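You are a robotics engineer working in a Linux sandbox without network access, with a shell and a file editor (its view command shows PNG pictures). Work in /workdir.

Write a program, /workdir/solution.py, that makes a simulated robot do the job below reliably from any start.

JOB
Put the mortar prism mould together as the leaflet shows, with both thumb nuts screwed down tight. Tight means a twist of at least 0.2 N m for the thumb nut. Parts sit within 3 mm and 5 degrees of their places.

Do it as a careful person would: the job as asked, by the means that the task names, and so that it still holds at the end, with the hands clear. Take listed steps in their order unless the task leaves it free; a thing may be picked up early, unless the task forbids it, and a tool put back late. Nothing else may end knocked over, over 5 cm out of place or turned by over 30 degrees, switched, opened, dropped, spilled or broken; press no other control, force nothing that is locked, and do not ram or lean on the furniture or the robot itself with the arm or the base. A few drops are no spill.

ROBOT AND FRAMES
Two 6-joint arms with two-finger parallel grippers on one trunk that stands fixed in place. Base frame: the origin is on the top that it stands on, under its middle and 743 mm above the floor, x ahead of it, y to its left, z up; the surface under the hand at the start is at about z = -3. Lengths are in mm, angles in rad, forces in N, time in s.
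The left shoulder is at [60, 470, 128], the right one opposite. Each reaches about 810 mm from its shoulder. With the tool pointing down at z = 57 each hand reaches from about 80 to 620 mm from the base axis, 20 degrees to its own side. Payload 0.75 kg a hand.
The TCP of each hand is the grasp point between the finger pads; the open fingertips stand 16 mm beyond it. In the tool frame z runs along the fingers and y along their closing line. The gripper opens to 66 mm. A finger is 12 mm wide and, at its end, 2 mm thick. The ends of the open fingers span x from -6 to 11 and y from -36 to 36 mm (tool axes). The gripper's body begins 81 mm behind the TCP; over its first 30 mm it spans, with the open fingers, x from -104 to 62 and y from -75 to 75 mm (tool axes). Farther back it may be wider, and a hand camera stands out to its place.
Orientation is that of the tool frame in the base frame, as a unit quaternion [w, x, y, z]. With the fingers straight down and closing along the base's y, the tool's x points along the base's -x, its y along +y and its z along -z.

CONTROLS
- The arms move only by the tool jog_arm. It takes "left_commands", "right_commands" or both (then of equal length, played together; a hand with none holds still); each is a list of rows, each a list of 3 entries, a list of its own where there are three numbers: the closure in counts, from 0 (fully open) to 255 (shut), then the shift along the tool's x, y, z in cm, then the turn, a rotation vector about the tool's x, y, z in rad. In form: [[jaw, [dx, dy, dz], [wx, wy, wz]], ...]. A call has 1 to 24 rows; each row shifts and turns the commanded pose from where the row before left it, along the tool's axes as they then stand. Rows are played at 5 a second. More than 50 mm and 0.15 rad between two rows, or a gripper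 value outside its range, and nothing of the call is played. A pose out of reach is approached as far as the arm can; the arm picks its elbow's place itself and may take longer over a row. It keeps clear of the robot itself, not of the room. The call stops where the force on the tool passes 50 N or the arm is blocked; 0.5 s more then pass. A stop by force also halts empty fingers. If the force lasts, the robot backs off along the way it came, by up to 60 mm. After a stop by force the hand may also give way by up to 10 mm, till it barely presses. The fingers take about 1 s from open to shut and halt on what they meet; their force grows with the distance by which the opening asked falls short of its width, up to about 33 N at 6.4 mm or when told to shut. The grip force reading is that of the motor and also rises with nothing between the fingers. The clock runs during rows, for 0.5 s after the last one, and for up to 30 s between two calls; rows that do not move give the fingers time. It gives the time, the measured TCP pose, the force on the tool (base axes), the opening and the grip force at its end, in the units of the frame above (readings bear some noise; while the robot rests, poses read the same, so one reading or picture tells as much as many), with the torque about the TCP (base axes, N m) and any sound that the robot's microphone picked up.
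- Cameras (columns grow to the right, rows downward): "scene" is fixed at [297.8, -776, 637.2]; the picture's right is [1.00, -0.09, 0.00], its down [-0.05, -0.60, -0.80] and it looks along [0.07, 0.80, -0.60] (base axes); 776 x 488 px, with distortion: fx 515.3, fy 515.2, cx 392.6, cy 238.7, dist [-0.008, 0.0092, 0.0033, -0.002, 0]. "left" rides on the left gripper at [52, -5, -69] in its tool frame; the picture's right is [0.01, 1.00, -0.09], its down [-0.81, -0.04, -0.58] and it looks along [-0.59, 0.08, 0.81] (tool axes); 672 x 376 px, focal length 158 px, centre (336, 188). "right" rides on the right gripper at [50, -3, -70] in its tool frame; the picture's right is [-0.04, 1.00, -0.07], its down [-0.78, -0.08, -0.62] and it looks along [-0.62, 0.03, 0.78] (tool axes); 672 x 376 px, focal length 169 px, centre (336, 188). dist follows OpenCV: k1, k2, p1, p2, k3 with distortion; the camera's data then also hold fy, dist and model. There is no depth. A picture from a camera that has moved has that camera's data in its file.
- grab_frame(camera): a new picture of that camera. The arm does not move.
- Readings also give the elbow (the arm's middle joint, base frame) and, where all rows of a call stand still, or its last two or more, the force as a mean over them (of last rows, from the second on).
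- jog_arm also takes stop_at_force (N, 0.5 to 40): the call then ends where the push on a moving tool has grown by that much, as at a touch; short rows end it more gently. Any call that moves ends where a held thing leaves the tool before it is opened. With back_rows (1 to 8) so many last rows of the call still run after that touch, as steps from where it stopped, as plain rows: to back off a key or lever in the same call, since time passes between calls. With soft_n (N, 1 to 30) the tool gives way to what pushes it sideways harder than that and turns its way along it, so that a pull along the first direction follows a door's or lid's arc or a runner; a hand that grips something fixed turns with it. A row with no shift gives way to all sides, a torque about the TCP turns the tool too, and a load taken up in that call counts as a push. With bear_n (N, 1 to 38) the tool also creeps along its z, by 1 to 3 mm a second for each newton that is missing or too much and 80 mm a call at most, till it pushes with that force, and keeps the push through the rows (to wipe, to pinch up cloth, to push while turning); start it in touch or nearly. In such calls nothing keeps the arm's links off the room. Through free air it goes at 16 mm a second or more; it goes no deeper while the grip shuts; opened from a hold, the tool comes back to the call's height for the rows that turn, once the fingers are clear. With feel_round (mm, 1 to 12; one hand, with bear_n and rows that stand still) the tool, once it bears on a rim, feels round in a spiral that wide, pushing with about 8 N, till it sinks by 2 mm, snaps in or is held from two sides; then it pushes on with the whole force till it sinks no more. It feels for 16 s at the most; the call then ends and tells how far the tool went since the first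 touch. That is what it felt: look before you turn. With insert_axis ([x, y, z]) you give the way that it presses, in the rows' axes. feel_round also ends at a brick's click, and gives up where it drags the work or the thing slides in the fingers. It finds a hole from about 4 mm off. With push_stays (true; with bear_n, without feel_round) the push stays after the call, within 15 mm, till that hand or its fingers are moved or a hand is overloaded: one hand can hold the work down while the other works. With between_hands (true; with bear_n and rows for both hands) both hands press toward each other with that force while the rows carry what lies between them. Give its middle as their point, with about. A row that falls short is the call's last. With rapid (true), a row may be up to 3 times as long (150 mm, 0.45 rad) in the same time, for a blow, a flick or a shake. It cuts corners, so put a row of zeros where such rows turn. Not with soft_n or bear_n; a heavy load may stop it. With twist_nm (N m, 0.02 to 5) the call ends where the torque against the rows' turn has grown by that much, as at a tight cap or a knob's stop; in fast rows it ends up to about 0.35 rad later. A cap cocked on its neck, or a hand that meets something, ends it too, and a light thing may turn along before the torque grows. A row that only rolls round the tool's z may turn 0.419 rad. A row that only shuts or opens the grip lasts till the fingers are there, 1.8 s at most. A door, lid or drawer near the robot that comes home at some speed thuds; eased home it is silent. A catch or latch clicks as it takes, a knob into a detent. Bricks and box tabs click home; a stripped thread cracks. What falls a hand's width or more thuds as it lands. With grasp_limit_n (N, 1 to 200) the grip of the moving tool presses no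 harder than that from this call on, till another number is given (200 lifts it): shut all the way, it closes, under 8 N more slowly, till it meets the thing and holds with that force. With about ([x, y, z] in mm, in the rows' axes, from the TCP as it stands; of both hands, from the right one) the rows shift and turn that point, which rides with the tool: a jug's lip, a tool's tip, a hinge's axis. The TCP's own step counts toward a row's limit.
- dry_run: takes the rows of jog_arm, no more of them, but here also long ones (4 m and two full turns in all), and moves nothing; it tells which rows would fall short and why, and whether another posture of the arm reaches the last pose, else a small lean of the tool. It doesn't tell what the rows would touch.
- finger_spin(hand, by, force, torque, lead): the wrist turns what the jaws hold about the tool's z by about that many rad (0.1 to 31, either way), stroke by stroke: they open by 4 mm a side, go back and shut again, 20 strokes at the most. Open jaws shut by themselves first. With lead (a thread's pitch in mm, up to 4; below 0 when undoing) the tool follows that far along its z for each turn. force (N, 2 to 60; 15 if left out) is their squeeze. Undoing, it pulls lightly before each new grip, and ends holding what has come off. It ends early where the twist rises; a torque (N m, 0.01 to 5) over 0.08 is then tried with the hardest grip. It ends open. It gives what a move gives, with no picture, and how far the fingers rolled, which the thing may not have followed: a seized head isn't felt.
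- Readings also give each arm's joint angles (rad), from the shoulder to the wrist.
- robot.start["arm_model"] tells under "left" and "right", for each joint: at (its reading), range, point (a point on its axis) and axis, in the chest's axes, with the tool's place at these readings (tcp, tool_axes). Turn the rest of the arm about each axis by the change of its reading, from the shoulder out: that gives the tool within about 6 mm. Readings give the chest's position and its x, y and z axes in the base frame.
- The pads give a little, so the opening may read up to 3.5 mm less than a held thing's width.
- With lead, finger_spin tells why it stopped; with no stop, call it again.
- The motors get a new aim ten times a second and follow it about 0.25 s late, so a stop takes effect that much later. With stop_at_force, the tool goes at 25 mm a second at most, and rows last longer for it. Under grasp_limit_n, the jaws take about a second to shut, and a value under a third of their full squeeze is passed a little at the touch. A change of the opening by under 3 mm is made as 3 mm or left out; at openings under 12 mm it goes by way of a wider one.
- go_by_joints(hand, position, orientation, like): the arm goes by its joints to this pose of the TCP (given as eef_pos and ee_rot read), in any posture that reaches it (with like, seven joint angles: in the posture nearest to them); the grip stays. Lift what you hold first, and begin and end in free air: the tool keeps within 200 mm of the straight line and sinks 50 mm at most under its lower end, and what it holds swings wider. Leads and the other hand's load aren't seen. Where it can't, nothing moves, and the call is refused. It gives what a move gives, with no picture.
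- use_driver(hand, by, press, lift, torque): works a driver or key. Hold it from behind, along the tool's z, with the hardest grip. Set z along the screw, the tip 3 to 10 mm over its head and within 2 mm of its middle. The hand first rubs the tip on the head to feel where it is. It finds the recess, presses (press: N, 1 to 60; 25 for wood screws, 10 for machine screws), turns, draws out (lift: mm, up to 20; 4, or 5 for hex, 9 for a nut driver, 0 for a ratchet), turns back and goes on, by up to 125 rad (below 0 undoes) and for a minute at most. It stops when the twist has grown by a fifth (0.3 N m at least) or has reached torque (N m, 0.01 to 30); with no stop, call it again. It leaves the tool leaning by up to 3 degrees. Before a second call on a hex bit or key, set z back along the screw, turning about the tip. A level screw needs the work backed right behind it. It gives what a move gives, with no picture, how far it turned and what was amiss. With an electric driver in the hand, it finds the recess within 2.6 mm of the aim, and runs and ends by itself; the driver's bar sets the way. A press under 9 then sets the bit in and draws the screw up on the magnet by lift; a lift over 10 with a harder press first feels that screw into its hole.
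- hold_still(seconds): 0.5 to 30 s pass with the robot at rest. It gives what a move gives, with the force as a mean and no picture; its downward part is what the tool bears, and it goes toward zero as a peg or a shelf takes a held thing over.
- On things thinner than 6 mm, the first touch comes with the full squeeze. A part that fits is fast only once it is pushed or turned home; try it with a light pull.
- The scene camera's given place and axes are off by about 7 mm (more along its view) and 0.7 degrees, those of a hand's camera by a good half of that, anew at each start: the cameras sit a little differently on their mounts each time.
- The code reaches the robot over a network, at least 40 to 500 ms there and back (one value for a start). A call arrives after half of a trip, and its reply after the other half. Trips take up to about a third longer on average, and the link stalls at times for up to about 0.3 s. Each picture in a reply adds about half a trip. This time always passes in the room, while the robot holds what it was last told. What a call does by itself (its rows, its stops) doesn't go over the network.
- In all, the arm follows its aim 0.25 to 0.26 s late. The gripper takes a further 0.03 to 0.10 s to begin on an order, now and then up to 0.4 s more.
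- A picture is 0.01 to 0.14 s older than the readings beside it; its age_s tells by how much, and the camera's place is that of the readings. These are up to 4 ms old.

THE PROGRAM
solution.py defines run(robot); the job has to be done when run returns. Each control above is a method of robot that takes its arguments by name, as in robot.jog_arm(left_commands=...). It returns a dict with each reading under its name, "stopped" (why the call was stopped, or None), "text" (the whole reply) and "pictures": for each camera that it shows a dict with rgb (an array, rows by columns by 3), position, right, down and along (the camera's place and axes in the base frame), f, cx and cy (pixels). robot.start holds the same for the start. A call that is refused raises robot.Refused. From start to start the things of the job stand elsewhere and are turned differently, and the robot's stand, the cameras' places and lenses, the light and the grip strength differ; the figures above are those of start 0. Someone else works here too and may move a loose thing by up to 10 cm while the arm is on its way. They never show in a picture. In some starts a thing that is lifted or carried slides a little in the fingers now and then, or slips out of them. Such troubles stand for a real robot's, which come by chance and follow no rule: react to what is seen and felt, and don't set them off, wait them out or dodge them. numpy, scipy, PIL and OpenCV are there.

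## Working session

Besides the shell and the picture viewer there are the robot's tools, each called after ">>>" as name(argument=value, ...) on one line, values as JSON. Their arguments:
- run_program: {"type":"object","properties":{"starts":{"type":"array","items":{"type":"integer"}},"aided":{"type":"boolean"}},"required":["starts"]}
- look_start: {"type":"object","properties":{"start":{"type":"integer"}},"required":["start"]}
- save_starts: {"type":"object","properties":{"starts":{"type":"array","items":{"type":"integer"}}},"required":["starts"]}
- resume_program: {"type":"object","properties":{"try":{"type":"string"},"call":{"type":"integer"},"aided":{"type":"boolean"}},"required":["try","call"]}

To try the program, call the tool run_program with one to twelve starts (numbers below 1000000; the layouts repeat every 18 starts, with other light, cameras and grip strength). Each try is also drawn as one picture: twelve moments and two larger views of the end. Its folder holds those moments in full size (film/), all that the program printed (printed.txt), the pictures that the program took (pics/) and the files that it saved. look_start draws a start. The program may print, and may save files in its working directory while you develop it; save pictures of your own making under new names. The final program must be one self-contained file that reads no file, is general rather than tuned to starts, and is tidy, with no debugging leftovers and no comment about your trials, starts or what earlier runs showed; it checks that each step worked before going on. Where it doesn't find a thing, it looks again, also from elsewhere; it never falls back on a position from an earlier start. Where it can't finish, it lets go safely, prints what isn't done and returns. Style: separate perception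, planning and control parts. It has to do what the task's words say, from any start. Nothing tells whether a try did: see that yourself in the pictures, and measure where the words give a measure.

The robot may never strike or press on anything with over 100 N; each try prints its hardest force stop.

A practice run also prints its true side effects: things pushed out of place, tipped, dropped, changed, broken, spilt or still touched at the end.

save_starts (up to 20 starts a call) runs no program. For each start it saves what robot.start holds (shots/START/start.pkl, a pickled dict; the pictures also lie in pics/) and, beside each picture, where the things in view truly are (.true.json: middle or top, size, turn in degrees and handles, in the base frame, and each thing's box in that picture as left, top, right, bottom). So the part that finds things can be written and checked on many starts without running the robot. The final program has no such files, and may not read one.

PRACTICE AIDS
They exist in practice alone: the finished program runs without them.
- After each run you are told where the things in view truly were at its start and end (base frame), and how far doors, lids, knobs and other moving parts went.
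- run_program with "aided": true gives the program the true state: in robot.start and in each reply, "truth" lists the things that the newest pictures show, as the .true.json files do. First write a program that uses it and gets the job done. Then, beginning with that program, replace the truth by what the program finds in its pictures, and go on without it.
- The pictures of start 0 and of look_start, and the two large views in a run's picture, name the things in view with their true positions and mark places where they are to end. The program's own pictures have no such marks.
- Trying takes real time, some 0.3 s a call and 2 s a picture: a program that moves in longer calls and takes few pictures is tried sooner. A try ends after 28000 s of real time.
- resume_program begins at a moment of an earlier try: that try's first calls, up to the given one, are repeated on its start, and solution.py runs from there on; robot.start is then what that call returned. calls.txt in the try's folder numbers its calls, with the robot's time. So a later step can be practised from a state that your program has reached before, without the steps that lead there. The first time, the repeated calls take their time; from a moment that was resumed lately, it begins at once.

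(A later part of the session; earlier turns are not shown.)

```bash
cd /workdir/dev; cat src/00_head.py src/50_plan.py; cat devhooks.py; cat sum.sh brief.sh
```

```text
"""Assemble the mortar prism mould: two end plates, two thumb nuts, four dividers.

The file has five parts: geometry and models, perception, planning, control, and the job.
Lengths are in mm and angles in rad; poses are 4 x 4 matrices in the robot's base frame.
"""
import itertools
import math
from collections import defaultdict, namedtuple
from functools import cached_property, partial

import cv2
import numpy as np
from scipy.spatial.transform import Rotation

DEG = math.pi / 180
UP = np.array([0.0, 0.0, 1.0])


class Trouble(Exception):
    """A step did not work as it should."""


# ======================================================================================
# Geometry and models
# ======================================================================================

def pose(rotation=np.eye(3), position=(0, 0, 0)):
    matrix = np.eye(4)
    matrix[:3, :3] = rotation
    matrix[:3, 3] = position
    return matrix


def shift(x=0.0, y=0.0, z=0.0):
    return pose(position=(x, y, z))


def turn(x=0.0, y=0.0, z=0.0):
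    """The pose of a rotation vector."""
    return pose(cv2.Rodrigues(np.array([x, y, z], float))[0])


def down(yaw=0.0):
    """A tool that points straight down."""
    return turn(z=yaw) @ turn(y=math.pi)


def twist(six):
    """The pose of a shift and a rotation vector."""
    return pose(cv2.Rodrigues(np.array(six[3:], float))[0], six[:3])


def inverse(matrix):
    return np.linalg.inv(matrix)


def carry(matrix, points):
    return np.asarray(points, float) @ matrix[:3, :3].T + matrix[:3, 3]


def rotation_vector(matrix):
    return Rotation.from_matrix(matrix[:3, :3]).as_rotvec()


def difference(goal, now):
    """Shift and rotation vector, in base axes, that lead from one pose to another."""
    return np.r_[goal[:3, 3] - now[:3, 3], rotation_vector(goal[:3, :3] @ now[:3, :3].T)]


def between(start, end, share):
    step = difference(end, start) * share
    return pose(turn(*step[3:])[:3, :3] @ start[:3, :3], start[:3, 3] + step[:3])


def along(start, end):
    """The frame at the start of a line, with x along it and z as upright as can be."""
    x = unit(np.subtract(end, start))
    y = unit(np.cross(UP, x))
    return pose(np.column_stack([x, y, np.cross(x, y)]), start)


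def norm(vector):
    return float(np.linalg.norm(vector))


def unit(vector):
    return np.asarray(vector, float) / max(norm(vector), 1e-9)


def heading(vector):
    return math.atan2(vector[1], vector[0])


def lean(matrix):
    """Angle between a pose's z axis and the vertical."""
    return math.acos(np.clip(matrix[2, 2], -1, 1))


# ======================================================================================
# Planning
# ======================================================================================

# One hand takes a part by a grasp (the tool's pose in the part's frame) of some kind, and sets it on a place.
Move = namedtuple("Move", "side kind part grasp place")

FULL_OPENING = 66.0
HOVER, LOW_HOVER = 75.0, 45.0
MOVE_COST = 4.0
# Where the left hand looks at first (the right one likewise): x, y, the camera's height and its yaw.
SURVEY = ((250, 440, 290, 1.4), (430, 400, 290, 0.0), (420, 200, 290, -0.9), (230, 350, 270, -0.7), (250, 240, 280, 0.6),
          (300, 130, 240, 2.3), (360, 0, 290, 1.2), (300, -20, 330, 0.0), (240, -40, 250, -0.9), (290, 40, 260, -2.2))


def approach_opening(part):
    return GRIP_WIDTH[part.name] * part.size + (16 if part.name == NUT else 20)


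def nut_grasp(size, yaw, tilt):
    """Taken from its side, the head lies near the fingertips, so that they keep off the bench."""
    head = shift(z=size * (NUT_TOP + HEAD_BOTTOM) / 2)
    return head @ down(yaw) @ turn(y=tilt) @ (shift(z=-4) if abs(tilt) < 30 * DEG else shift(-2, 0, -8))


def grasps(part, where):
    """The ways to hold a part that rests in this pose: (kind, grasp, dislike).

    Grasps of one kind hold the part alike, since they differ only by its symmetry.
    """
    if part.name == NUT:
        yaws = [(yaw * DEG, 0.0) for yaw in range(0, 360, 30)]
        if abs(where[2, 2]) < 0.8:
            yaws = [(heading(where[2]) + (half + roll) * DEG, (roll / 10) ** 2) for half in (0, 180) for roll in range(-18, 19, 9)]
        for tilt in (0, 10, -10, 20, -20, 45, -45, 52, -52, 60, -60, 75, -75, 90, -90, 110, -110, 135, -135):
            yield from ((tilt, nut_grasp(part.size, yaw, tilt * DEG), dislike + 2 * (abs(tilt) > 90)) for yaw, dislike in yaws)
        return
    wall = shift(z=(WALL_HEIGHT - 9) * part.size)
    if part.name == PLATE:
        wall = wall @ shift((WALL_INNER + WALL_OUTER) / 2 * part.size) @ turn(z=math.pi / 2)
    for flip, tilt in itertools.product((0, 1), range(-40, 41, 10)):
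        grasp = wall @ down(flip * math.pi) @ turn(y=tilt * DEG) @ shift(-3)
        yield (flip * (part.name == PLATE), tilt), grasp, ((tilt - 15) / 35) ** 2


def hand_balls(opening):
    """Balls (x, y, z, radius) in the tool frame that cover fingers, rail, camera and housing."""
    balls = []
    for z, back, front, thick in ((14, -3, 10, 2), (7, -5, 11, 5), (0, -6, 13, 8), (-10, -9, 15, 12),
                                  (-22, -13, 17, 18), (-35, -18, 20, 23), (-50, -24, 32, 23), (-65, -26, 45, 23)):
        for x in np.linspace(back, front, 2 + (front - back) // 15):
            balls += [(x, side * (opening / 2 + y), z, 1.5 - z / 15) for side in (-1, 1) for y in (0, thick)]
    balls += [(x, y, -96, 24) for x in (-12, 18) for y in range(-60, 61, 24)]
    balls += [(56, y, -77, 22) for y in (-12, 12)]
    balls += [(-90, 0, -108, 28), (-82, 0, -135, 38), (-50, 0, -125, 34), (0, 0, -135, 45), (0, 0, -170, 45)]
    return np.array(balls)


class Planner:
    """Chooses hands, grasps, stops on the way and paths that keep clear of everything."""

    def __init__(self, scene, models):
        self.scene, self.models = scene, models
        self.variation = 0                   # another number gives other places to set things down

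    def room(self, model, postures, balls, ignored=None):
        """For each posture, the gap between the arm with these balls on its tool and the nearest thing."""
        points = []
        for joints in postures:
            elbow, wrist = model.chain(joints)[2][[2, 4]]
            points.append(np.vstack([carry(model.tool(joints), balls[:, :3]), np.linspace(wrist, elbow, 7)]))
        points = np.vstack(points)
        gaps = [thing.distance(points) for thing in self.scene.obstacles() if thing is not ignored]
        gaps = np.min(gaps + [points[:, 2] - self.scene.bench.height.value], 0)
        return (gaps.reshape(len(postures), -1) - np.r_[balls[:, 3], [45] * 7]).min(1)

    @staticmethod
    def headroom(model, tool):
        """How far the tool can go straight up."""
        for height in np.arange(HOVER, 0, -10):
            if model.leeway(model.joints_for(shift(z=height) @ tool)) > 0:
                return height
        return 0.0

    def holds(self, part, place):
        """The best hold of each hand and kind on a part at this place: {(side, kind): (cost, grasp)}."""
        where, balls, best = place_pose(place), hand_balls(approach_opening(part)), {}
        choices = [(kind, grasp, dislike) for kind, grasp, dislike in grasps(part, where) if (where @ grasp)[2, 2] < -0.4]
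        if part.name == NUT and place.entry:
            choices = [(tilt, grasp, 1.5 * math.sqrt(abs(tilt))) for tilt, grasp, _ in choices if abs(tilt) < 30]
        for side, model in self.models.items():
            found, postures = [], []
            for kind, grasp, dislike in choices:
                if norm(carry(where @ grasp, (0, 0, -model.lengths[2])) - model.shoulder) > sum(model.lengths[:2]) + 20:
                    continue
                path = [model.joints_for(shift(z=z) @ where @ grasp) for z in (0, max(LOW_HOVER, place.entry + 20))]
                leeway = min(model.leeway(joints) for joints in path)
                if leeway > 0.02:
                    strain = WEIGHT[part.name] / 6 * (norm((where[:3, 3] - model.shoulder)[:2]) / 600) ** 4
                    found.append((kind, grasp, dislike + strain + 7 * math.exp(-leeway / 0.15)))
                    postures += path
            gaps = self.room(model, postures, balls, part).reshape(-1, 2).min(1) if found else []
            for (kind, grasp, cost), gap in zip(found, gaps):
                cost += 2 * math.exp(-gap / 3)
                if gap > -7 and cost < best.get((side, kind), (math.inf,))[0]:
                    best[side, kind] = cost, grasp
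        return best

    def is_free(self, part, place):
        """Whether a part has room at a place."""
        points = carry(place_pose(place), part.size * part.shape.samples[::3, :3])
        return all(thing.distance(points).min() > (3 if place.entry else 38 if thing.name == RACK else 22)
                   for thing in self.scene.obstacles() if thing not in (part, place.parent) and not (place.entry and (thing.fitted or thing.name not in KIT)))

    def rests(self, part, count):
        """Free places to set a part down, so as to take it anew or with the other hand."""
        scene, random = self.scene, np.random.default_rng(self.variation)
        attitudes = [np.eye(4)] + [scene.lying_nut()] * (part.name == NUT)
        places = [Place(scene.base, shift(x, y), 0) for x in (-25, 25) for y in (-55, 0, 55) if part.name == NUT]
        for _ in range(60 * count):
            x, y, yaw = random.uniform(110, 480), random.normal(0, 150), random.uniform(0, 2 * math.pi)
            places.append(Place(scene.bench, shift(x, y) @ turn(z=yaw) @ attitudes[len(places) % len(attitudes)], 0))
        return list(itertools.islice(filter(partial(self.is_free, part), places), count))

    def route(self, part, first_holds, goals, direct=True):
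        """The cheapest way from one of the first holds to one of the goals: its cost and its moves."""
        places = [None] + [goal for goal in goals if self.is_free(part, goal)]
        holds, count = [first_holds] + [self.holds(part, place) for place in places[1:]], len(places) - 1
        cost, moves = self.cheapest(part, places, holds, count, direct)
        if cost > 2 * MOVE_COST + 2 and holds[0] and any(holds[1:]):
            rests = self.rests(part, 40)
            cost, moves = self.cheapest(part, places + rests, holds + [self.holds(part, r) for r in rests], count, direct)
        return cost, moves

    def stroke(self, model, nut):
        """The tool's attitude at the start of a stroke that turns a nut, and the wrist's roll at its start and end.

        The tool leans no more than the arm's reach demands. Then its strokes are short, so that
        its pads stay nearly flat on the head.
        """
        top = carry(nut.matrix(), (0, 0, NUT_TOP))
        out = unit((top - model.shoulder) * (1, 1, 0))
        for tilt in np.arange(30) * DEG:
            joints = model.joints_for(shift(*top) @ turn(*tilt * np.cross(out, UP)) @ down(heading(out)))
            if joints[2] > 0.4:
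                break
        rolls = np.linspace(model.limits[5, 0] + 0.2, model.limits[5, 1] - 0.2, 60)
        postures = [np.r_[joints[:5], roll] for roll in rolls]
        level = np.array([abs(model.tool(posture)[2, 1]) for posture in postures]) < math.sin(9 * DEG)
        gaps = self.room(model, postures, hand_balls(approach_opening(nut))[12:], nut)
        runs = [list(run) for good, run in itertools.groupby(range(len(rolls)), lambda k: level[k] and gaps[k] > 0) if good]
        if not runs:
            raise Trouble("the hand has no room to turn the nut")
        run = max(runs, key=len)
        return pose(model.tool(postures[run[0]])[:3, :3]), rolls[run[0]], rolls[run[-1]]

    @staticmethod
    def cheapest(part, places, holds, goal_count, direct):
        """Dijkstra's search from the first place to one of the goals, which come next in the list."""
        frontier, closed = {0: (0.0, [])}, set()
        while frontier:
            here = min(frontier, key=lambda index: frontier[index][0])
            cost, moves = frontier.pop(here)
            if 0 < here <= goal_count:
                return cost, moves
            closed.add(here)
            for there in set(range(0 if here or direct else goal_count + 1, len(places))) - closed:
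                for key in holds[here].keys() & holds[there].keys():
                    (taking, grasp), (setting, other) = holds[here][key], holds[there][key]
                    total = cost + MOVE_COST + taking + setting
                    if total < frontier.get(there, (math.inf,))[0]:
                        place = places[there]._replace(local=places[there].local @ other @ inverse(grasp))
                        frontier[there] = total, moves + [Move(*key, part, grasp, place)]
        return math.inf, []

    def viewpoint(self, model, target, height, yaw, aside):
        """A posture whose camera looks at the target from that height, as steeply as the arm can; or None."""
        out = unit((target - model.shoulder) * (1, 1, 0))
        for back in range(0, 400, 15):
            tilt = np.cross(out, UP) * 0.7 * math.atan2(back, height)
            tool = (shift(*target + height * UP - back * out) @ turn(*tilt) @ down(heading(out) + yaw)
                    @ shift(aside) @ shift(*-model.given_mount[:3, 3]))
            joints = model.joints_for(tool)
            if model.leeway(joints) > 0.15 and self.room(model, [joints], hand_balls(FULL_OPENING))[0] > 30:
                return joints
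        return None

    @staticmethod
    def gate(model, joints, height, radius):
        """The posture with the tool raised to a height and the wrist drawn in to a radius."""
        tool = model.reckoned(joints)
        out = (carry(tool, (0, 0, -model.lengths[2])) - model.shoulder) * (1, 1, 0)
        step = UP * max(20, height - tool[2, 3]) - unit(out) * max(0, norm(out) - radius)
        return model.solve(shift(*step) @ tool).clip(model.limits[:, 0] + 0.1, model.limits[:, 1] - 0.1)

    def path(self, model, start, end, opening, load):
        """Postures that lead from start to end with room to spare."""
        balls = hand_balls(opening)
        if load:
            balls = np.vstack([balls, np.pad(load.outline(), ((0, 0), (0, 1)))])
        paths = [[end]]
        for height, radius in ((140, 540), (170, 470), (210, 380), (260, 480), (150, 300)):
            first, last = (self.gate(model, joints, height, radius) for joints in (start, end))
            paths += [[first, end], [last, end], [first, last, end]]
        at_ends, best = self.room(model, [start, end], balls), (-math.inf, None)
        for path in paths:
            postures = np.vstack([np.linspace(a, b, 3 + int(joint_distance(a, b) / 30)) for a, b in zip([start] + path, path)])
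            if min(model.leeway(joints) for joints in path[:-1] or [end]) < min(0, model.leeway(end)):
                continue
            wanted = [min(25, at_ends[0] - 3 + 0.1 * joint_distance(start, joints),
                          at_ends[1] - 3 + 0.1 * joint_distance(end, joints)) for joints in postures]
            spare = (self.room(model, postures, balls) - wanted).min()
            if spare >= 0:
                return path
            best = max(best, (spare, path), key=lambda outcome: outcome[0])
        if best[0] < -18:
            raise Trouble(f"the {model.side} arm has no free way")
        return best[1]


# ---- development only ----
import pickle, time, builtins
np.set_printoptions(suppress=True, linewidth=200, precision=2)
_out = open('out.txt', 'w')
def say(*a):
    builtins.print(*a, file=_out, flush=True)
def fmt(six):
    return '[' + ' '.join('%.1f' % v for v in six[:3]) + ' | ' + ' '.join('%.2f' % (v / DEG) for v in six[3:]) + ']'
def six(T): return np.r_[T[:3, 3], rotation_vector(T)]
def draw(view, parts, name=None, z=2):
    im = cv2.resize(np.ascontiguousarray(view.rgb[:, :, ::-1]).astype(np.uint8), None, fx=z, fy=z, interpolation=cv2.INTER_CUBIC)
    for part in parts:
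        if part.held and part.parent is not view.model: continue
        _, px, n, tr = view.visible_edges(part, parts)
        if not len(px): continue
        o, c = view.find_edges(px, n, 2.5, part.shape.brass)
        for u, ok in zip(px, (abs(o) < .8) & (c > .3)):
            cv2.circle(im, tuple((((u + .5) * z - .5) * 16).round().astype(int)), 12, (0, 255, 0) if ok else (0, 0, 255), -1, cv2.LINE_AA, 4)
    if name: cv2.imwrite(name + '.jpg', im, [cv2.IMWRITE_JPEG_QUALITY, 90])
    return im
class Spy:
    def __init__(s, robot): s._r = robot; s.start = robot.start; s.Refused = robot.Refused; s.n = 0; s.log = []; s.t = 0; s.last = robot.start
    def __getattr__(s, name):
        def call(**k):
            r = getattr(s._r, name)(**k); s.n += 1; s.last = r; s.t = r.get('t', s.t); s.log.append((name, k, r))
            extra = [l for l in r['text'].split('\n') if not l.startswith(('left_', 'right_', 'chest', 't:', 'taken', 'right joints', 'left joints', 'truth'))]
            if r['stopped'] or extra: say('   #%d' % s.n, name, r['stopped'], extra)
            return r
        return call
    def dump(s): pickle.dump((s.start, s.log), open('log.pkl', 'wb'))
_count = itertools.count()
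def note(tag, view, scene, *a):
    n = next(_count); say('  [%03d]' % n, tag, *a); draw(view, scene.parts, 'v%03d_%s' % (n, tag))
#!/bin/bash
for r in "$@"; do echo "== $r"; grep -E "ROUTE|TROUBLE|inserted|\] end|END|   left |stroke|closed" /workdir/runs/$r/out.txt | awk '/^ROUTE/{s=$0; gsub(/array\(\[[^]]*\]\)/,"",s); gsub(/\.[0-9]+/,"",s); gsub(/[ ,'"'"'()]+/," ",s); printf "\n%s:",substr(s,7); next} /\] end/{if ($3+0!=0) printf " E%s",$3; next} /not inserted/{printf " NOT%s",$3; next} /inserted/{printf " in%s",$2; next} /   left /{printf " L%s",$2; next} /stroke/{printf " S%.1f/t%s",$3-$2,$5; next} /closed/{next} {printf " <%s>",substr($0,1,90)}'; echo; done
#!/bin/bash
# brief.sh RUN [pattern]
grep -E "${2:-ROUTE|TROUBLE|inserted|closed|   left |END|differs|Error|height|stopped|sound|heard}" /workdir/runs/$1/out.txt | cut -c1-${3:-170}
```

```bash
cd /workdir/dev; cat src/40_scene.py
```

```text
FLAT = pose_spread(4, 0.1, 0.05 * DEG, 3 * DEG)        # how well a part on a flat top is known
LOOSE = pose_spread(4, 3, 6 * DEG, 6 * DEG)            # a part that may lean on something
PROPPED = pose_spread(4, 1, 1.5 * DEG, 3 * DEG)        # ... once it has been seen from several sides
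UPRIGHT = pose_spread(4, 0.5, 0.2 * DEG, 3 * DEG)
PLAY = {PLATE: pose_spread(0.3, 0.1, 0.1 * DEG, 0.5 * DEG), NUT: pose_spread(0.3, 3, 1 * DEG, 1 * DEG),
        DIVIDER: np.array([1.5, 0.4, 0.1, 1 * DEG, 0.05 * DEG, 0.3 * DEG]), BASE: FLAT * (0.4, 0.4, 1, 1, 1, 0.3)}
IN_HAND = np.array([3, 0.4, 3, 1 * DEG, 5 * DEG, 1 * DEG])
SIDEWAYS = IN_HAND * (0.003, 1, 0.003, 0.2, 0.002, 1)  # all that the long edges of a held divider tell
SEEN = 0.45                                            # the agreement at which a part counts as seen
SURE = 0.55                                            # ... and as found


def on_bench(points):
    return (60 < points[..., 0]) & (points[..., 0] < 700) & (np.abs(points[..., 1]) < 640)


def near_on_bench(about, radius, points):
    return on_bench(points) & (np.linalg.norm(points[..., :2] - about[:2], axis=-1) < radius)


def mid_bench(points):
    return on_bench(points) & (np.abs(points[..., 1]) < 360)


class Scene:
    """What is known of the bench and the things on it."""

    def __init__(self):
        self.bench, self.scale = Bench(), Unknown(0.06, 1.0)
        self.base, self.parts, self.grey = None, [], {}
        self.fixtures = [Part("robot", Unknown(1, 1), self.bench, local, FLAT, shape) for local, shape in ROBOT_BODIES]

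    @property
    def size(self):
        return self.scale.value[0]

    def obstacles(self):
        return [part for part in self.parts if not part.held] + self.fixtures

    def named(self, name):
        return [part for part in self.parts if part.name == name]

    def loose(self, name):
        return [part for part in self.named(name) if not part.fitted]

    def missing(self):
        return [name for name, count in KIT.items() for _ in range(count - len(self.named(name)))]

    def lying_nut(self):
        """A nut on its side about the origin, with its head toward x."""
        return shift(z=12.3 * self.size) @ turn(y=85.5 * DEG) @ shift(z=-NUT_TOP / 2 * self.size)

    def new_part(self, name, where, spread, scale=None):
        return Part(name, scale or self.scale, self.bench, inverse(self.bench.pose()) @ where, spread)

    def free_seats(self, name):
        taken = [part.seat for part in self.named(name)]
        return [seat for index, seat in enumerate(seats(self.base, name)) if index not in taken]

    def register(self, part):
        """Note a part's seat if it has one, and what that or the top under it says about its pose."""
        where, middle, places = part.pose(), shift(*part.size * part.shape.middle), seats(self.base, part.name)
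        if part.name == DIVIDER and where[2, 2] < 0:
            where = where @ middle @ turn(x=math.pi) @ inverse(middle)
        part.seat = next((index for index, seat in enumerate(places) if is_in(part, seat)), None)
        parent = self.base if self.base.distance(part.middle()[None] * (1, 1, 0))[0] < 0 else self.bench
        local, spread = inverse(parent.pose()) @ where, UPRIGHT
        x, y, z = (local @ middle)[:3, 3]
        if part.fitted:
            local, spread = local if part.name == NUT else places[part.seat].local, PLAY[part.name]
        elif lean(local) < 9 * DEG:
            height = z - middle[2, 3]
            local = shift(x, y, z - height * (height < 4)) @ turn(z=heading(local[:, 0])) @ inverse(middle)
        elif part.name == NUT and abs(local[2, 2]) < 0.5 and self.stands_alone(part, parent):
            local = shift(x, y) @ turn(z=heading(local[:, 2])) @ self.lying_nut()
        else:
            spread = PROPPED
        part.place(parent, local, spread)

    def stands_alone(self, part, parent):
        """Whether a part has nothing to lean on. The rack, whose extent isn't known well, lies round its dividers."""
        return all(thing.distance(part.outline()).min() > (25 if thing.name == RACK else 6)
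                   for thing in self.obstacles() if thing not in (part, parent))

    def is_plausible(self, views, shape, poses):
        """For many poses at once, whether the shape has room there, rests on something and has the right colour."""
        inner, outer = (self.size * (shape.skin[:, :3] - depth * shape.skin[:, 3:]) @ poses[:, :3, :3].transpose(0, 2, 1)
                        + poses[:, None, :3, 3] for depth in (3.0, 0.0))
        height = inner[..., 2].min(1) - self.bench.height.value[0]
        plausible = height > (-9 if shape.brass else -2)
        if not shape.brass:
            upward = poses[:, 2, :3] @ shape.skin[:, 3:].T > 0.65
            plausible &= sum((view.lookup(view.steel, view.pixels(outer)) * upward).sum(1) for view in views) > 0
        gap = np.min([part.distance(inner[plausible].reshape(-1, 3)) for part in self.parts if not part.held], 0)
        gap = gap.reshape(-1, len(shape.skin)).min(1)
        plausible[plausible] = (gap > -1) & (np.minimum(height[plausible], gap - 12 * (not shape.brass)) < 16)
        return plausible

    def spot_base(self, view):
        """The base as one picture shows it, before the arm's errors are known; or None."""
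        shape, top = SHAPES[BASE], self.bench.height.value[0] + BASE_THICKNESS
        lines = [line for z in (-20, 0, 20) for line in straight_lines([view], [(top + z, top + z)], (90, 330), mid_bench)]
        poses = poses_on_lines(shape, self.size, lines, [0])
        face = np.array(list(itertools.product(range(-120, 121, 30), range(-75, 76, 30), [0], [1])))
        pixels = view.pixels((face @ poses.transpose(0, 2, 1))[..., :3])
        grey = view.warmth < np.percentile(view.warmth[view.clear], (5, 70)).mean()
        plain = view.lookup(view.clear & grey & (np.linalg.norm(view.edge_field, axis=2) < 0.2), pixels).mean(1)
        found = []
        for index in np.argsort(-plain * rough_marks([view], shape, self.size, poses))[:6]:
            base = self.new_part(BASE, poses[index], pose_spread(20, 20, 4 * DEG, 5 * DEG))
            fit([(view, base)], [base.error], (), (12, 9, 6, 4, 3, 2))
            if plain[index] > 0.5 and in_sight(view, base) > 130 and agreement([view], base) > 0.65:
                found.append(base)
        return max(found, key=lambda base: agreement([view], base) * in_sight(view, base), default=None)

    def find_base(self, views):
        """Place the base and bring the views that show it well into line with it; gives each hand's nearest."""
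        spotted = {view: base for view in views if (base := self.spot_base(view))}
        if len(spotted) < 2:
            raise Trouble("the base isn't to be seen")
        middle = np.median([base.middle() for base in spotted.values()], 0)
        yaw = heading(min(spotted.values(), key=lambda base: norm(base.middle() - middle)).pose()[:, 0])
        local = shift(*middle[:2], BASE_THICKNESS * self.size) @ turn(z=yaw)
        self.base = Part(BASE, self.scale, self.bench, local, FLAT * (10, 10, 1, 1, 1, 3))
        self.parts, aligned = [self.base] + [part for part in self.parts if part.held], []
        for (view, base), half in itertools.product(spotted.items(), (0, math.pi)):
            miss = self.base.pose() @ turn(z=half) @ inverse(base.pose())
            if norm(base.middle() - self.base.middle()) < 70 and norm(rotation_vector(miss)) < 14 * DEG:
                drift = twist(view.drift.value) @ inverse(view.tool()) @ miss @ view.tool()
                view.drift.value = np.r_[drift[:3, 3], rotation_vector(drift)]
                aligned.append(view)
        aligned.sort(key=lambda view: norm(view.tool()[:3, 3] - middle))
        return [view for model in {view.model for view in aligned} for view in [v for v in aligned if v.model is model][:4]]

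    def calibrate(self, views, finger_sightings):
        """Fit the arms' errors, the kit's scale and all parts to the views together."""
        models = dict.fromkeys(view.model for view in views)
        parts = [part for part in self.parts if not part.held]
        unknowns = ([self.scale, self.bench.height] + [part.error for part in parts] + [view.drift for view in views]
                    + [unknown for model in models for unknown in model.unknowns()])
        sightings = [(view, part) for part in parts for view in near(views, part, 12)]
        fit(finger_sightings + sightings, unknowns, self.parts, (3, 4, 3, 2, 2, 1.5))

    def recalibrate(self, views, finger_sightings):
        """Calibrate with each view back where its arm's errors put it, in case it has held on to wrong edges."""
        for view in views:
            view.drift.value[:] = 0
        self.calibrate(views, finger_sightings)

    def find_leaflet(self, views):
        """The leaflet stands in the hands' way."""
        level, found = self.bench.height.value[0] + 7, []
        lines = straight_lines(views, [(level, level)], (100, 520), lambda points: on_bench(points) & (points[..., 0] > 380))
        for size in (0.92, 1.0, 1.08):
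            poses = poses_on_lines(SHAPES[LEAFLET], size, lines[:40], [LEAFLET_SLOPE])
            for index in np.argsort(-rough_marks(views, SHAPES[LEAFLET], size, poses))[:3]:
                leaflet = self.new_part(LEAFLET, poses[index], pose_spread(20, 1, 0.05 * DEG, 3 * DEG), Unknown(0.06, size))
                fit([(view, leaflet) for view in views], [leaflet.error, leaflet.scale], (), (10, 7, 4, 3))
                found.append((agreement(views, leaflet, within=2.0), leaflet))
        mark, leaflet = max(found, key=lambda entry: entry[0], default=(0, None))
        say('   leaflet', np.array([m for m, _ in found]).round(2).tolist())  # DEV
        self.fixtures += [leaflet] * int(mark > SEEN)

    def add_rack(self):
        """The dividers stand on a low board that reaches out ahead of them."""
        dividers = [part for part in self.loose(DIVIDER) if part.parent is self.bench and part.local()[2, 3] > 4]
        if len(dividers) > 2 and all(fixture.name != RACK for fixture in self.fixtures):
            x, y, _ = np.median([part.middle() for part in dividers], 0)
            yaw = np.median([math.atan(math.tan(heading(part.pose()[:, 0]))) for part in dividers])
            self.fixtures.append(Part(RACK, self.scale, self.bench, shift(x, y) @ turn(z=yaw), FLAT))

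    def learn_colours(self, views):
        """Each camera has its own cast: find the warmth that parts steel from the bench."""
        grid = np.insert(np.mgrid[80:600:12, -500:500:12].reshape(2, -1).T, 2, 0, 1)
        on_base = self.base.distance(grid) < 0
        for model in {view.model for view in views}:
            warmth = np.array([view.lookup(np.where(view.clear, view.warmth, np.nan), view.pixels(grid))
                               for view in views if view.model is model])
            self.grey[model] = 0.3 * np.nanmedian(warmth[:, on_base]) + 0.7 * np.nanmedian(warmth[:, ~on_base])

    def sort_pixels(self, view):
        """Mark a view's pixels as steel (1) or not (-1) where they show the bench, and where an edge would be new."""
        height, width = view.clear.shape
        points = view.at_height(np.mgrid[2:width:4, 2:height:4].T, self.bench.height.value[0])
        free = on_bench(points) & view.shows(points, [fixture for fixture in self.fixtures if fixture.name != RACK])
        free = cv2.resize(free.astype(np.int8), (width, height), interpolation=cv2.INTER_NEAREST)
        view.steel = np.where(view.warmth < self.grey[view.model], free, -free)
        view.strange = (free > 0) & ~view.explained(self.parts)

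    def guesses(self, name, views, region, tumbled):
        """Poses in which the pictures may show a part, best first."""
        level, shape = self.bench.height.value[0], SHAPES[name]
        if name == NUT:
            spots = [spot for z in (14, 26, 44, 58) for spot in brass_spots(views, level + z, region, 5)]
            poses = np.reshape([nuts_about(views, self.size, spot) for spot in spots], (-1, 4, 4))
            return ranked(poses[self.is_plausible(views, shape, poses)], partial(nut_marks, views, self.size), shape.middle)
        if tumbled:
            heights = list(itertools.product(level + np.arange(0, 101, 4), repeat=2))
            lines = straight_lines(views, heights, (55, 230), region)
            poses = poses_on_lines(shape, self.size, lines[:40], np.arange(0, 360, 15) * DEG)
        else:
            heights = [(level + (WALL_HEIGHT + z) * self.size,) * 2 for z in (0, RACK_TOP, BASE_THICKNESS)]
            poses = poses_on_lines(shape, self.size, straight_lines(views, heights, (55, 200), region)[:250], [0])
            poses = poses[poses[:, 2, 3] < level + 20]
        marks_of = partial(rough_marks, views, shape, self.size)
        poses = ranked(poses[self.is_plausible(views, shape, poses)], marks_of, shape.middle)[:200]
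        lengthwise = [shift(*step * unit(np.subtract(*shape.ridges[0]))) for step in range(-30, 31, 2)]
        return ranked(best_variants(poses, lengthwise, marks_of), marks_of, shape.middle)

    def candidates(self, name, views, region, tumbled):
        """Parts fitted to the pictures from the free seats and the best guesses that differ, a few at each place."""
        tried = []
        for seat in self.free_seats(name):
            part = Part(name, self.scale, seat.parent, seat.local, PLAY[name])
            fit([(view, part) for view in near(views, part)], [part.error], self.parts)
            yield part
        for where in self.guesses(name, views, region, tumbled):
            part = self.new_part(name, where, LOOSE if tumbled else UPRIGHT)
            gaps = [other.distance(carry(part.matrix(), part.shape.skin[:, :3])) for other in tried]
            if sum(gap.min() < 8 for gap in gaps) < 4 + 6 * tumbled and all(gap.max() > 3 for gap in gaps):
                tried.append(self.new_part(name, where, LOOSE))
                fit([(view, part) for view in near(views, part)], [part.error], self.parts, (6, 4, 3, 2, 1.5))
                yield part
            if len(tried) > 24 + 3 * len(self.missing()):
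                return

    def evidence(self, views, part):
        """How much the pictures speak for a new part; it is there if that is above zero."""
        close = near(views, part)
        if not self.is_plausible(close, part.shape, part.pose()[None])[0]:
            return 0.0
        return (agreement(close, part, self.parts, 1.1, 25) - SURE) * part.shape.samples[:, 6].sum()

    def search(self, views, names, tumbled, region=on_bench):
        """Look for missing parts of these names: standing upright, or however they may lie."""
        names = [name for name in names if name in self.missing()]
        for view in views * bool(names):
            self.sort_pixels(view)
        found = [part for name in names for part in self.candidates(name, views, region, tumbled)]
        say('   search', tumbled, names, len(found), [(p.name[0], round(float(self.evidence(views, p) / p.shape.samples[:, 6].sum() + SURE), 2), p.middle().round().tolist()) for p in sorted(found, key=lambda p: -(self.evidence(views, p) or -999))[:3]]) if found else 0  # DEV
        for part in sorted(found, key=lambda part: (part.parent is self.bench, -self.evidence(views, part))):
            if part.name in self.missing() and self.evidence(views, part) > 0 and novelty(near(views, part), part, self.parts) > 0.55:
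                say('     new', part.name, part.middle(), 'lean %.0f' % (lean(part.pose()) / DEG), 'novelty %.2f' % novelty(near(views, part), part, self.parts), '%.2f' % agreement(near(views, part), part, self.parts))  # DEV
                self.parts.append(part)
                self.register(part)

    def review(self, views):
        """Fit the parts in sight to these views, and forget those that aren't there."""
        shown = [part for part in self.parts if not part.held
                 and sum(in_sight(view, part, self.parts) for view in near(views, part)) > (70 if part.name == NUT else 130)]
        for part in shown:
            part.place(part.parent, part.local(), FLAT if part is self.base else part.error.spread)
        fit([(view, part) for part in shown for view in near(views, part)],
            [view.drift for view in views] + [part.error for part in shown], self.parts, (5, 4, 3, 2, 2, 1.5))
        for part in shown:
            mark = agreement(near(views, part), part, self.parts, 1.1)
            say('     review', part.name, part.seat, part.middle(), '%.2f' % mark, fmt(part.error.value))  # DEV
            if mark < (SEEN if part.fitted or part is self.base else SURE):
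                self.parts.remove(part)
            elif part is not self.base:
                self.register(part)

    def establish(self, views, finger_sightings):
        """Find the arms' errors and all things anew, from views of the whole bench."""
        self.calibrate(self.find_base(views), finger_sightings)
        self.recalibrate(views, finger_sightings)
        self.learn_colours(views)
        self.find_leaflet(views)
        for _ in range(2):
            self.search(views, (PLATE, DIVIDER), False)
            self.recalibrate(views, finger_sightings)
        self.add_rack()
        self.search(views, (NUT,), True)
        self.review(views)

    def least_seen(self, views, about):
        """The place that most needs another look: one that these views show badly, not far from a point."""
        grid = np.insert(np.mgrid[110:600:15.0, -540:541:15.0].reshape(2, -1).T, 2, self.bench.height.value[0] + 26, 1)
        things = self.obstacles()
        grid = grid[np.min([thing.distance(grid) for thing in things], 0) > 10.5]
        seen = sum(view.shows(grid, things) * (260 / (np.linalg.norm(grid - view.tool()[:3, 3], axis=1) + 90)) ** 3 for view in views)
        return grid[np.argmin(seen + (np.linalg.norm(grid - about, axis=1) / 260) ** 2)]

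    @staticmethod
    def follow_end(view, part, pushed):
        """A held divider shows only one end. That sinks as the divider slides, or tips where it has been pushed.

        Gives how far the end has sunk.
        """
        drops, pads = np.arange(18, -16, -0.25), shift(*PAD_MIDDLE)
        poses = np.array([pads @ turn(y=drop / (0.9 * DIVIDER_X * part.size)) @ inverse(pads) @ part.pose() if pushed
                          else part.pose() @ shift(z=-drop) for drop in drops])
        drop = drops[np.argmax(end_marks(view, part.size, poses) + 0.4 * (np.abs(drops) < 1.3))]
        drop *= abs(drop) > 1.3
        part.place(part.parent, poses[drops == drop][0], SIDEWAYS)
        note('end', view, namedtuple('S', 'parts')([part]), drop) if pushed or drop else 0  # DEV
        return drop

    def refit(self, views, part):
        """Fit a part anew, which may lie some way off in the last view; the base with all that is fitted on it.

        Gives the agreement.
        """
        view, group = views[-1], [part] + [other for other in self.parts if other.fitted and other.parent is part]
        unknowns = [member.error for member in group] + ([] if part.held else [view.drift] + [v.wobble for v in views])
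        frame = view.frames()[int(part.held)]
        to_parent = inverse(frame if part.held else frame @ part.parent.pose())[:3, :3]
        depth = carry(frame, part.middle() if part.held else np.r_[view.tool()[:2, 3], part.middle()[2]])[2]
        step = to_parent @ np.r_[best_shift(view, group, self.parts, 16), 0] * depth / view.focal
        guesses = [part.error.value.copy(), part.error.value + np.r_[step * (part.error.spread[:3] > 1), 0, 0, 0]]

        def judge():
            weights = np.array([in_sight(view, member, self.parts) for member in group]) + 1e-9
            return np.average([agreement([view], member, self.parts) for member in group], weights=weights)

        return best_of(unknowns, guesses, partial(fit, list(itertools.product(views, group)), unknowns, self.parts,
                                                  (7, 5, 4, 3, 2, 1.5)), judge)
```

```bash
cd /workdir/dev; cat src/60_control.py; df -h /workdir | tail -1; du -sh ../runs
```

```text
# ======================================================================================
# Control
# ======================================================================================

STIFFNESS = np.array([150, 150, 125, 60, 80, 60])      # N m per rad, about
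FRICTION = np.array([0, 1.8, 1.4, 0, 0.2, 0])          # N m, about


class Arm:
    """Moves one arm.

    Its joints are soft and stick, so their aims lead the readings by an amount that is found by
    feedback. Waist, shoulder and elbow stick most; the wrist makes up for their sideways error.
    """

    def __init__(self, robot, side):
        self.robot, self.side = robot, side
        self.model = ArmModel(robot.start, side)
        self.reading = robot.start
        self.aim = self.joints()
        self.wrist_lead = np.zeros(3)
        self.idle_lead = np.zeros(6)         # at which the joints are slack hereabouts
        self.following = np.full(3, 0.5)     # the share of its last steps that each big joint made
        self.jaw = 0
        self.load = None                     # the part in the hand

    def joints(self):
        return self.model.read(self.reading)

    def tool(self):
        return self.model.tool(self.joints())

    def opening(self):
        return self.reading[self.side + "_gripper_width"]

    def weight(self):
        return WEIGHT[self.load.name] * self.load.size ** 3 if self.load else 0.0

    def friction(self):
        """About what the joints' friction adds to the force reading on the way down, in N."""
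        return FRICTION @ np.abs(np.linalg.solve(self.model.jacobian(self.joints(), self.tool()[:3, 3]), (0, 0, 1000, 0, 0, 0)))

    def pressing(self):
        """About how hard the hand and its load bear on what is under them, in N."""
        return self.reading[self.side + "_ft_force"][2] + self.weight() - self.friction()

    def pulling(self):
        return -self.pressing() - 2 * self.friction()

    def picture(self):
        return self.robot.grab_frame(camera=self.side)["pictures"][self.side]

    def view_of(self, picture):
        """The view of a picture from a place of its own."""
        self.model.forget_drift(0.5)
        return View(self.model, picture, self.opening())

    def look(self):
        return View(self.model, self.picture(), self.opening())

    def play(self, aims):
        """Send the aim through these postures, one row each, or more rows where they lie far apart."""
        rows = []
        for aim in aims:
            for count in itertools.count(1):
                poses = [self.model.reckoned(joints) for joints in np.linspace(self.aim, aim, count + 1)]
                steps = [inverse(a) @ b for a, b in zip(poses, poses[1:])]
                if all(norm(s[:3, 3]) < 45 and norm(rotation_vector(s)) < 0.145 for s in steps):
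                    break
            rows += [[self.jaw, (s[:3, 3] / 10).tolist(), rotation_vector(s).tolist()] for s in steps]
            self.aim = np.array(aim)
        for first in range(0, len(rows), 24):
            self.send(rows[first:first + 24])

    def send(self, rows):
        self.reading = self.robot.jog_arm(**{self.side + "_commands": rows})
        if self.reading["stopped"]:
            self.aim, self.idle_lead = self.joints(), np.zeros(6)
            raise Trouble(f"the {self.side} arm was {self.reading['stopped']}")
        if self.load and self.opening() < 3:
            raise Trouble(f"the {self.load.name} slipped out of the {self.side} hand")

    def roll(self, angle):
        """Turn the wrist alone to this angle. Gives the torque against it at the end, friction included."""
        step = angle - self.aim[5]
        count = math.ceil(abs(step) / 0.4 + 1e-9)
        self.aim[5] = angle
        self.send([[self.jaw, [0, 0, 0], [0, 0, step / count]]] * count)
        return -np.sign(step) * self.tool()[:3, 2] @ self.reading[self.side + "_moment"]

    def choose_opening(self, opening):
        """The fingers go there during the next move."""
        self.jaw = round(255 * (1 - min(opening, FULL_OPENING) / FULL_OPENING))

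    def set_opening(self, opening):
        """Move the fingers with the arm relaxed, so that it doesn't spring aside. The wrist's roll stays."""
        self.play([np.r_[(self.joints() + self.idle_lead)[:5], self.aim[5]]])
        self.wrist_lead = self.idle_lead[3:].copy()
        self.choose_opening(opening)
        self.play([self.aim] * 2)

    def sag_lead(self, joints):
        """The lead with which the joints bear the load."""
        lever = self.model.jacobian(joints, self.model.reckoned(joints)[:3, 3])[2]
        return lever / 1000 * self.weight() / STIFFNESS

    def swing(self, joints):
        """Go to a posture by the joints' shortest way."""
        end = joints + self.sag_lead(joints)
        count = math.ceil(joint_distance(self.aim, end) / (28 if self.load else 40))
        share = (1 - np.cos(np.linspace(0, math.pi, count + 3)[1:])) / 2
        self.play(self.aim + share[:, None] * (end - self.aim))
        self.learn_idle_lead(1.0)
        self.wrist_lead = (self.sag_lead(joints) + 0.7 * self.idle_lead)[3:]
        self.following[:] = 0.5

    def learn_idle_lead(self, share):
        """In free air, the leads lie round the idle ones; those of shoulder and elbow scatter widely."""
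        lead = (self.aim - self.joints() - self.sag_lead(self.aim)) * (1, 0.4, 0.4, 1, 1, 1)
        self.idle_lead += share * (lead - self.idle_lead)

    def slide(self, goal, pace=12.0):
        """Take the tool to a pose along a straight line, at about that many mm a row."""
        start, lead = self.tool(), self.aim - self.joints()
        count = math.ceil(max(norm(difference(goal, start) * (1, 1, 1, 300, 300, 100)), 1) / pace)
        self.play([self.model.joints_for(between(start, goal, (k + 1) / count)) + lead for k in range(count)])

    def nudge(self, miss, point, rise=0.0, stir=0.0, steady=False):
        """One step of feedback that makes up for the miss at a point, and goes up or down by the rise.

        With stir, the wrist also takes the point round a circle that wide and twists a little.
        A steady step leaves waist and elbow alone, since they move by jerks.
        """
        before = self.joints()
        effect = self.model.jacobian(np.maximum(before, (-4, -4, 0.25, -4, 0.2, -4)), point)
        sideways = effect[[0, 1, 5]]
        correction, travel = np.linalg.solve(effect, np.c_[miss, (0, 0, rise, 0, 0, 0)]).T[:, :3]
        slack = np.array([0.003, 0.002, 0.003])
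        step = travel + 0.7 * (correction - correction.clip(-slack, slack))
        if steady:
            step = np.array([0, rise / effect[2, 1], 0])
        step *= 0.04 / max(0.04, abs(step[2]))
        step += (1 - self.following) * step.clip((-0.002, -0.004, -0.002), (0.002, 0.004, 0.002))
        expected = self.following * step
        wrist = before[3:] + np.linalg.solve(sideways[:, 3:], miss[[0, 1, 5]] - sideways[:, :3] @ expected)
        aim = np.r_[self.aim[:3] + step, wrist + self.wrist_lead]
        angle = np.arange(14 if stir else 0) * math.pi / 5
        circle = stir * np.array([np.cos(angle), np.sin(angle), 0.012 * np.sin(1.5 * angle)])
        self.play([aim + np.r_[0, 0, 0, turns] for turns in np.linalg.solve(sideways[:, 3:], circle).T] + [aim])
        after = self.joints()
        self.wrist_lead = (self.wrist_lead + (0.8, 0.45, 0.9) * (wrist - after[3:])).clip(-0.05, 0.05)
        made = ((after - before)[:3] * step + 1e-6 * self.following) / (step ** 2 + 1e-6)
        self.following += 0.6 * (made.clip(0, 1) - self.following)
        say('       nudge', fmt(miss), 'rise %.1f stir %.1f' % (rise, stir), 'z %.1f' % self.tool()[2, 3], 'press %.1f' % self.pressing(), self.following.round(1), ((self.aim - after) * 1e3).round())  # DEV

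    def miss(self, goal, frame):
        """For a frame that rides with the tool: its height over its goal, its other miss, and its place."""
        now = self.tool() @ frame
        miss = difference(goal, now)
        return -miss[2], miss * (1, 1, 0, 1, 1, 1), now[:3, 3]

    def settle(self, goal, frame=np.eye(4), across=0.8, within=1.5):
        """Nudge till the frame lies at its goal, or rests on something. Gives the height left."""
        behind, (_, miss, point) = 0.0, self.miss(goal, frame)
        if norm(miss[3:5]) > 3 * DEG:
            self.slide(pose(goal[:3, :3], point) @ inverse(frame), 6.0)
        for _ in range(22):
            height, miss, point = self.miss(goal, frame)
            there = abs(height) < within or (height > 0 and behind > 6 and self.pressing() > 4)
            if there and (np.abs(miss) < pose_spread(across, 1, 1.5 * DEG, 1.0 * DEG * across)).all():
                break
            if height > 0 and self.pressing() > 12:
                break
            rise = 0.0 if there else float(np.clip(-0.65 * height, -14, 14))
            self.nudge(miss, point, rise)
            self.learn_idle_lead(0.25)
            behind = max(0.0, 0.8 * behind - rise - (height - self.miss(goal, frame)[0]))
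        return self.miss(goal, frame)[0]

    def lift(self, rise, frame=np.eye(4)):
        """Go straight up out of a seat, without dragging on it while the joints take the load."""
        goal = shift(z=rise) @ self.tool() @ frame
        self.following[:] = 0
        for _ in range(25):
            height, miss, point = self.miss(goal, frame)
            if height > 0:
                return
            if self.pulling() > 15:
                break
            self.nudge(miss, point, 5.0)
        raise Trouble(f"the {self.side} hand doesn't come up")

    def insert(self, seat, frame, entry, home, depth=math.inf, guided=False):
        """Lower a frame into its seat, till it rests less than the home height over it. Gives the height left.

        It waits to be in line before the height of the entry, stirs gently where it hangs, and goes
        no further than the depth below the entry. Where it is guided, it lets the seat lead it.
        """
        behind, stirs, waits = 0.0, 0, 0
        for _ in range(80):
            height, miss, point = self.miss(seat, frame)
            resting = behind > 4 and self.pressing() > 0.5 * self.weight() + 2
            if (resting and height < home) or stirs > 8 or height < entry - depth:
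                break
            off = norm(miss[:2]) + 50 * abs(miss[5])
            step, stir = (min(8.0, max(2.0, 0.5 * (height - entry - 3))) if height > entry - 3 else 3.5), 0.0
            if entry and entry < height < entry + 2 + 2 * off and off > 0.8 + 0.06 * waits and not resting:
                step, waits = 0.0, waits + 1
            elif resting:
                stirs += 1
                step, stir = 1.0 * (self.pressing() < self.weight() + 5), 0.9 + 0.25 * stirs
            steady = entry - 4 < height < entry + 6 and entry > 0 and off < 4
            if height < entry - 4:
                miss[:2] -= miss[:2].clip(-0.5, 0.5)
            say('     ins h %.1f behind %.1f' % (height, behind))  # DEV
            self.nudge(miss * (0, 0, 0, 1, 1, 0) if guided else miss, point, -step, stir, steady)
            sunk = height - self.miss(seat, frame)[0]
            behind = max(0.0, 0.9 * behind + step - sunk) if not stir else 5.0 * (sunk < 1)
            stirs *= sunk < 2.5
        return self.miss(seat, frame)[0]

    def bear_down(self):
        """Press lightly on what the fingers hold."""
        for _ in range(4):
            if self.pressing() < 1:
                self.nudge(np.zeros(6), self.tool()[:3, 3], -2.0)


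/dev/vda        252G  8.7G   73G  11% /
4.1G	../runs
```

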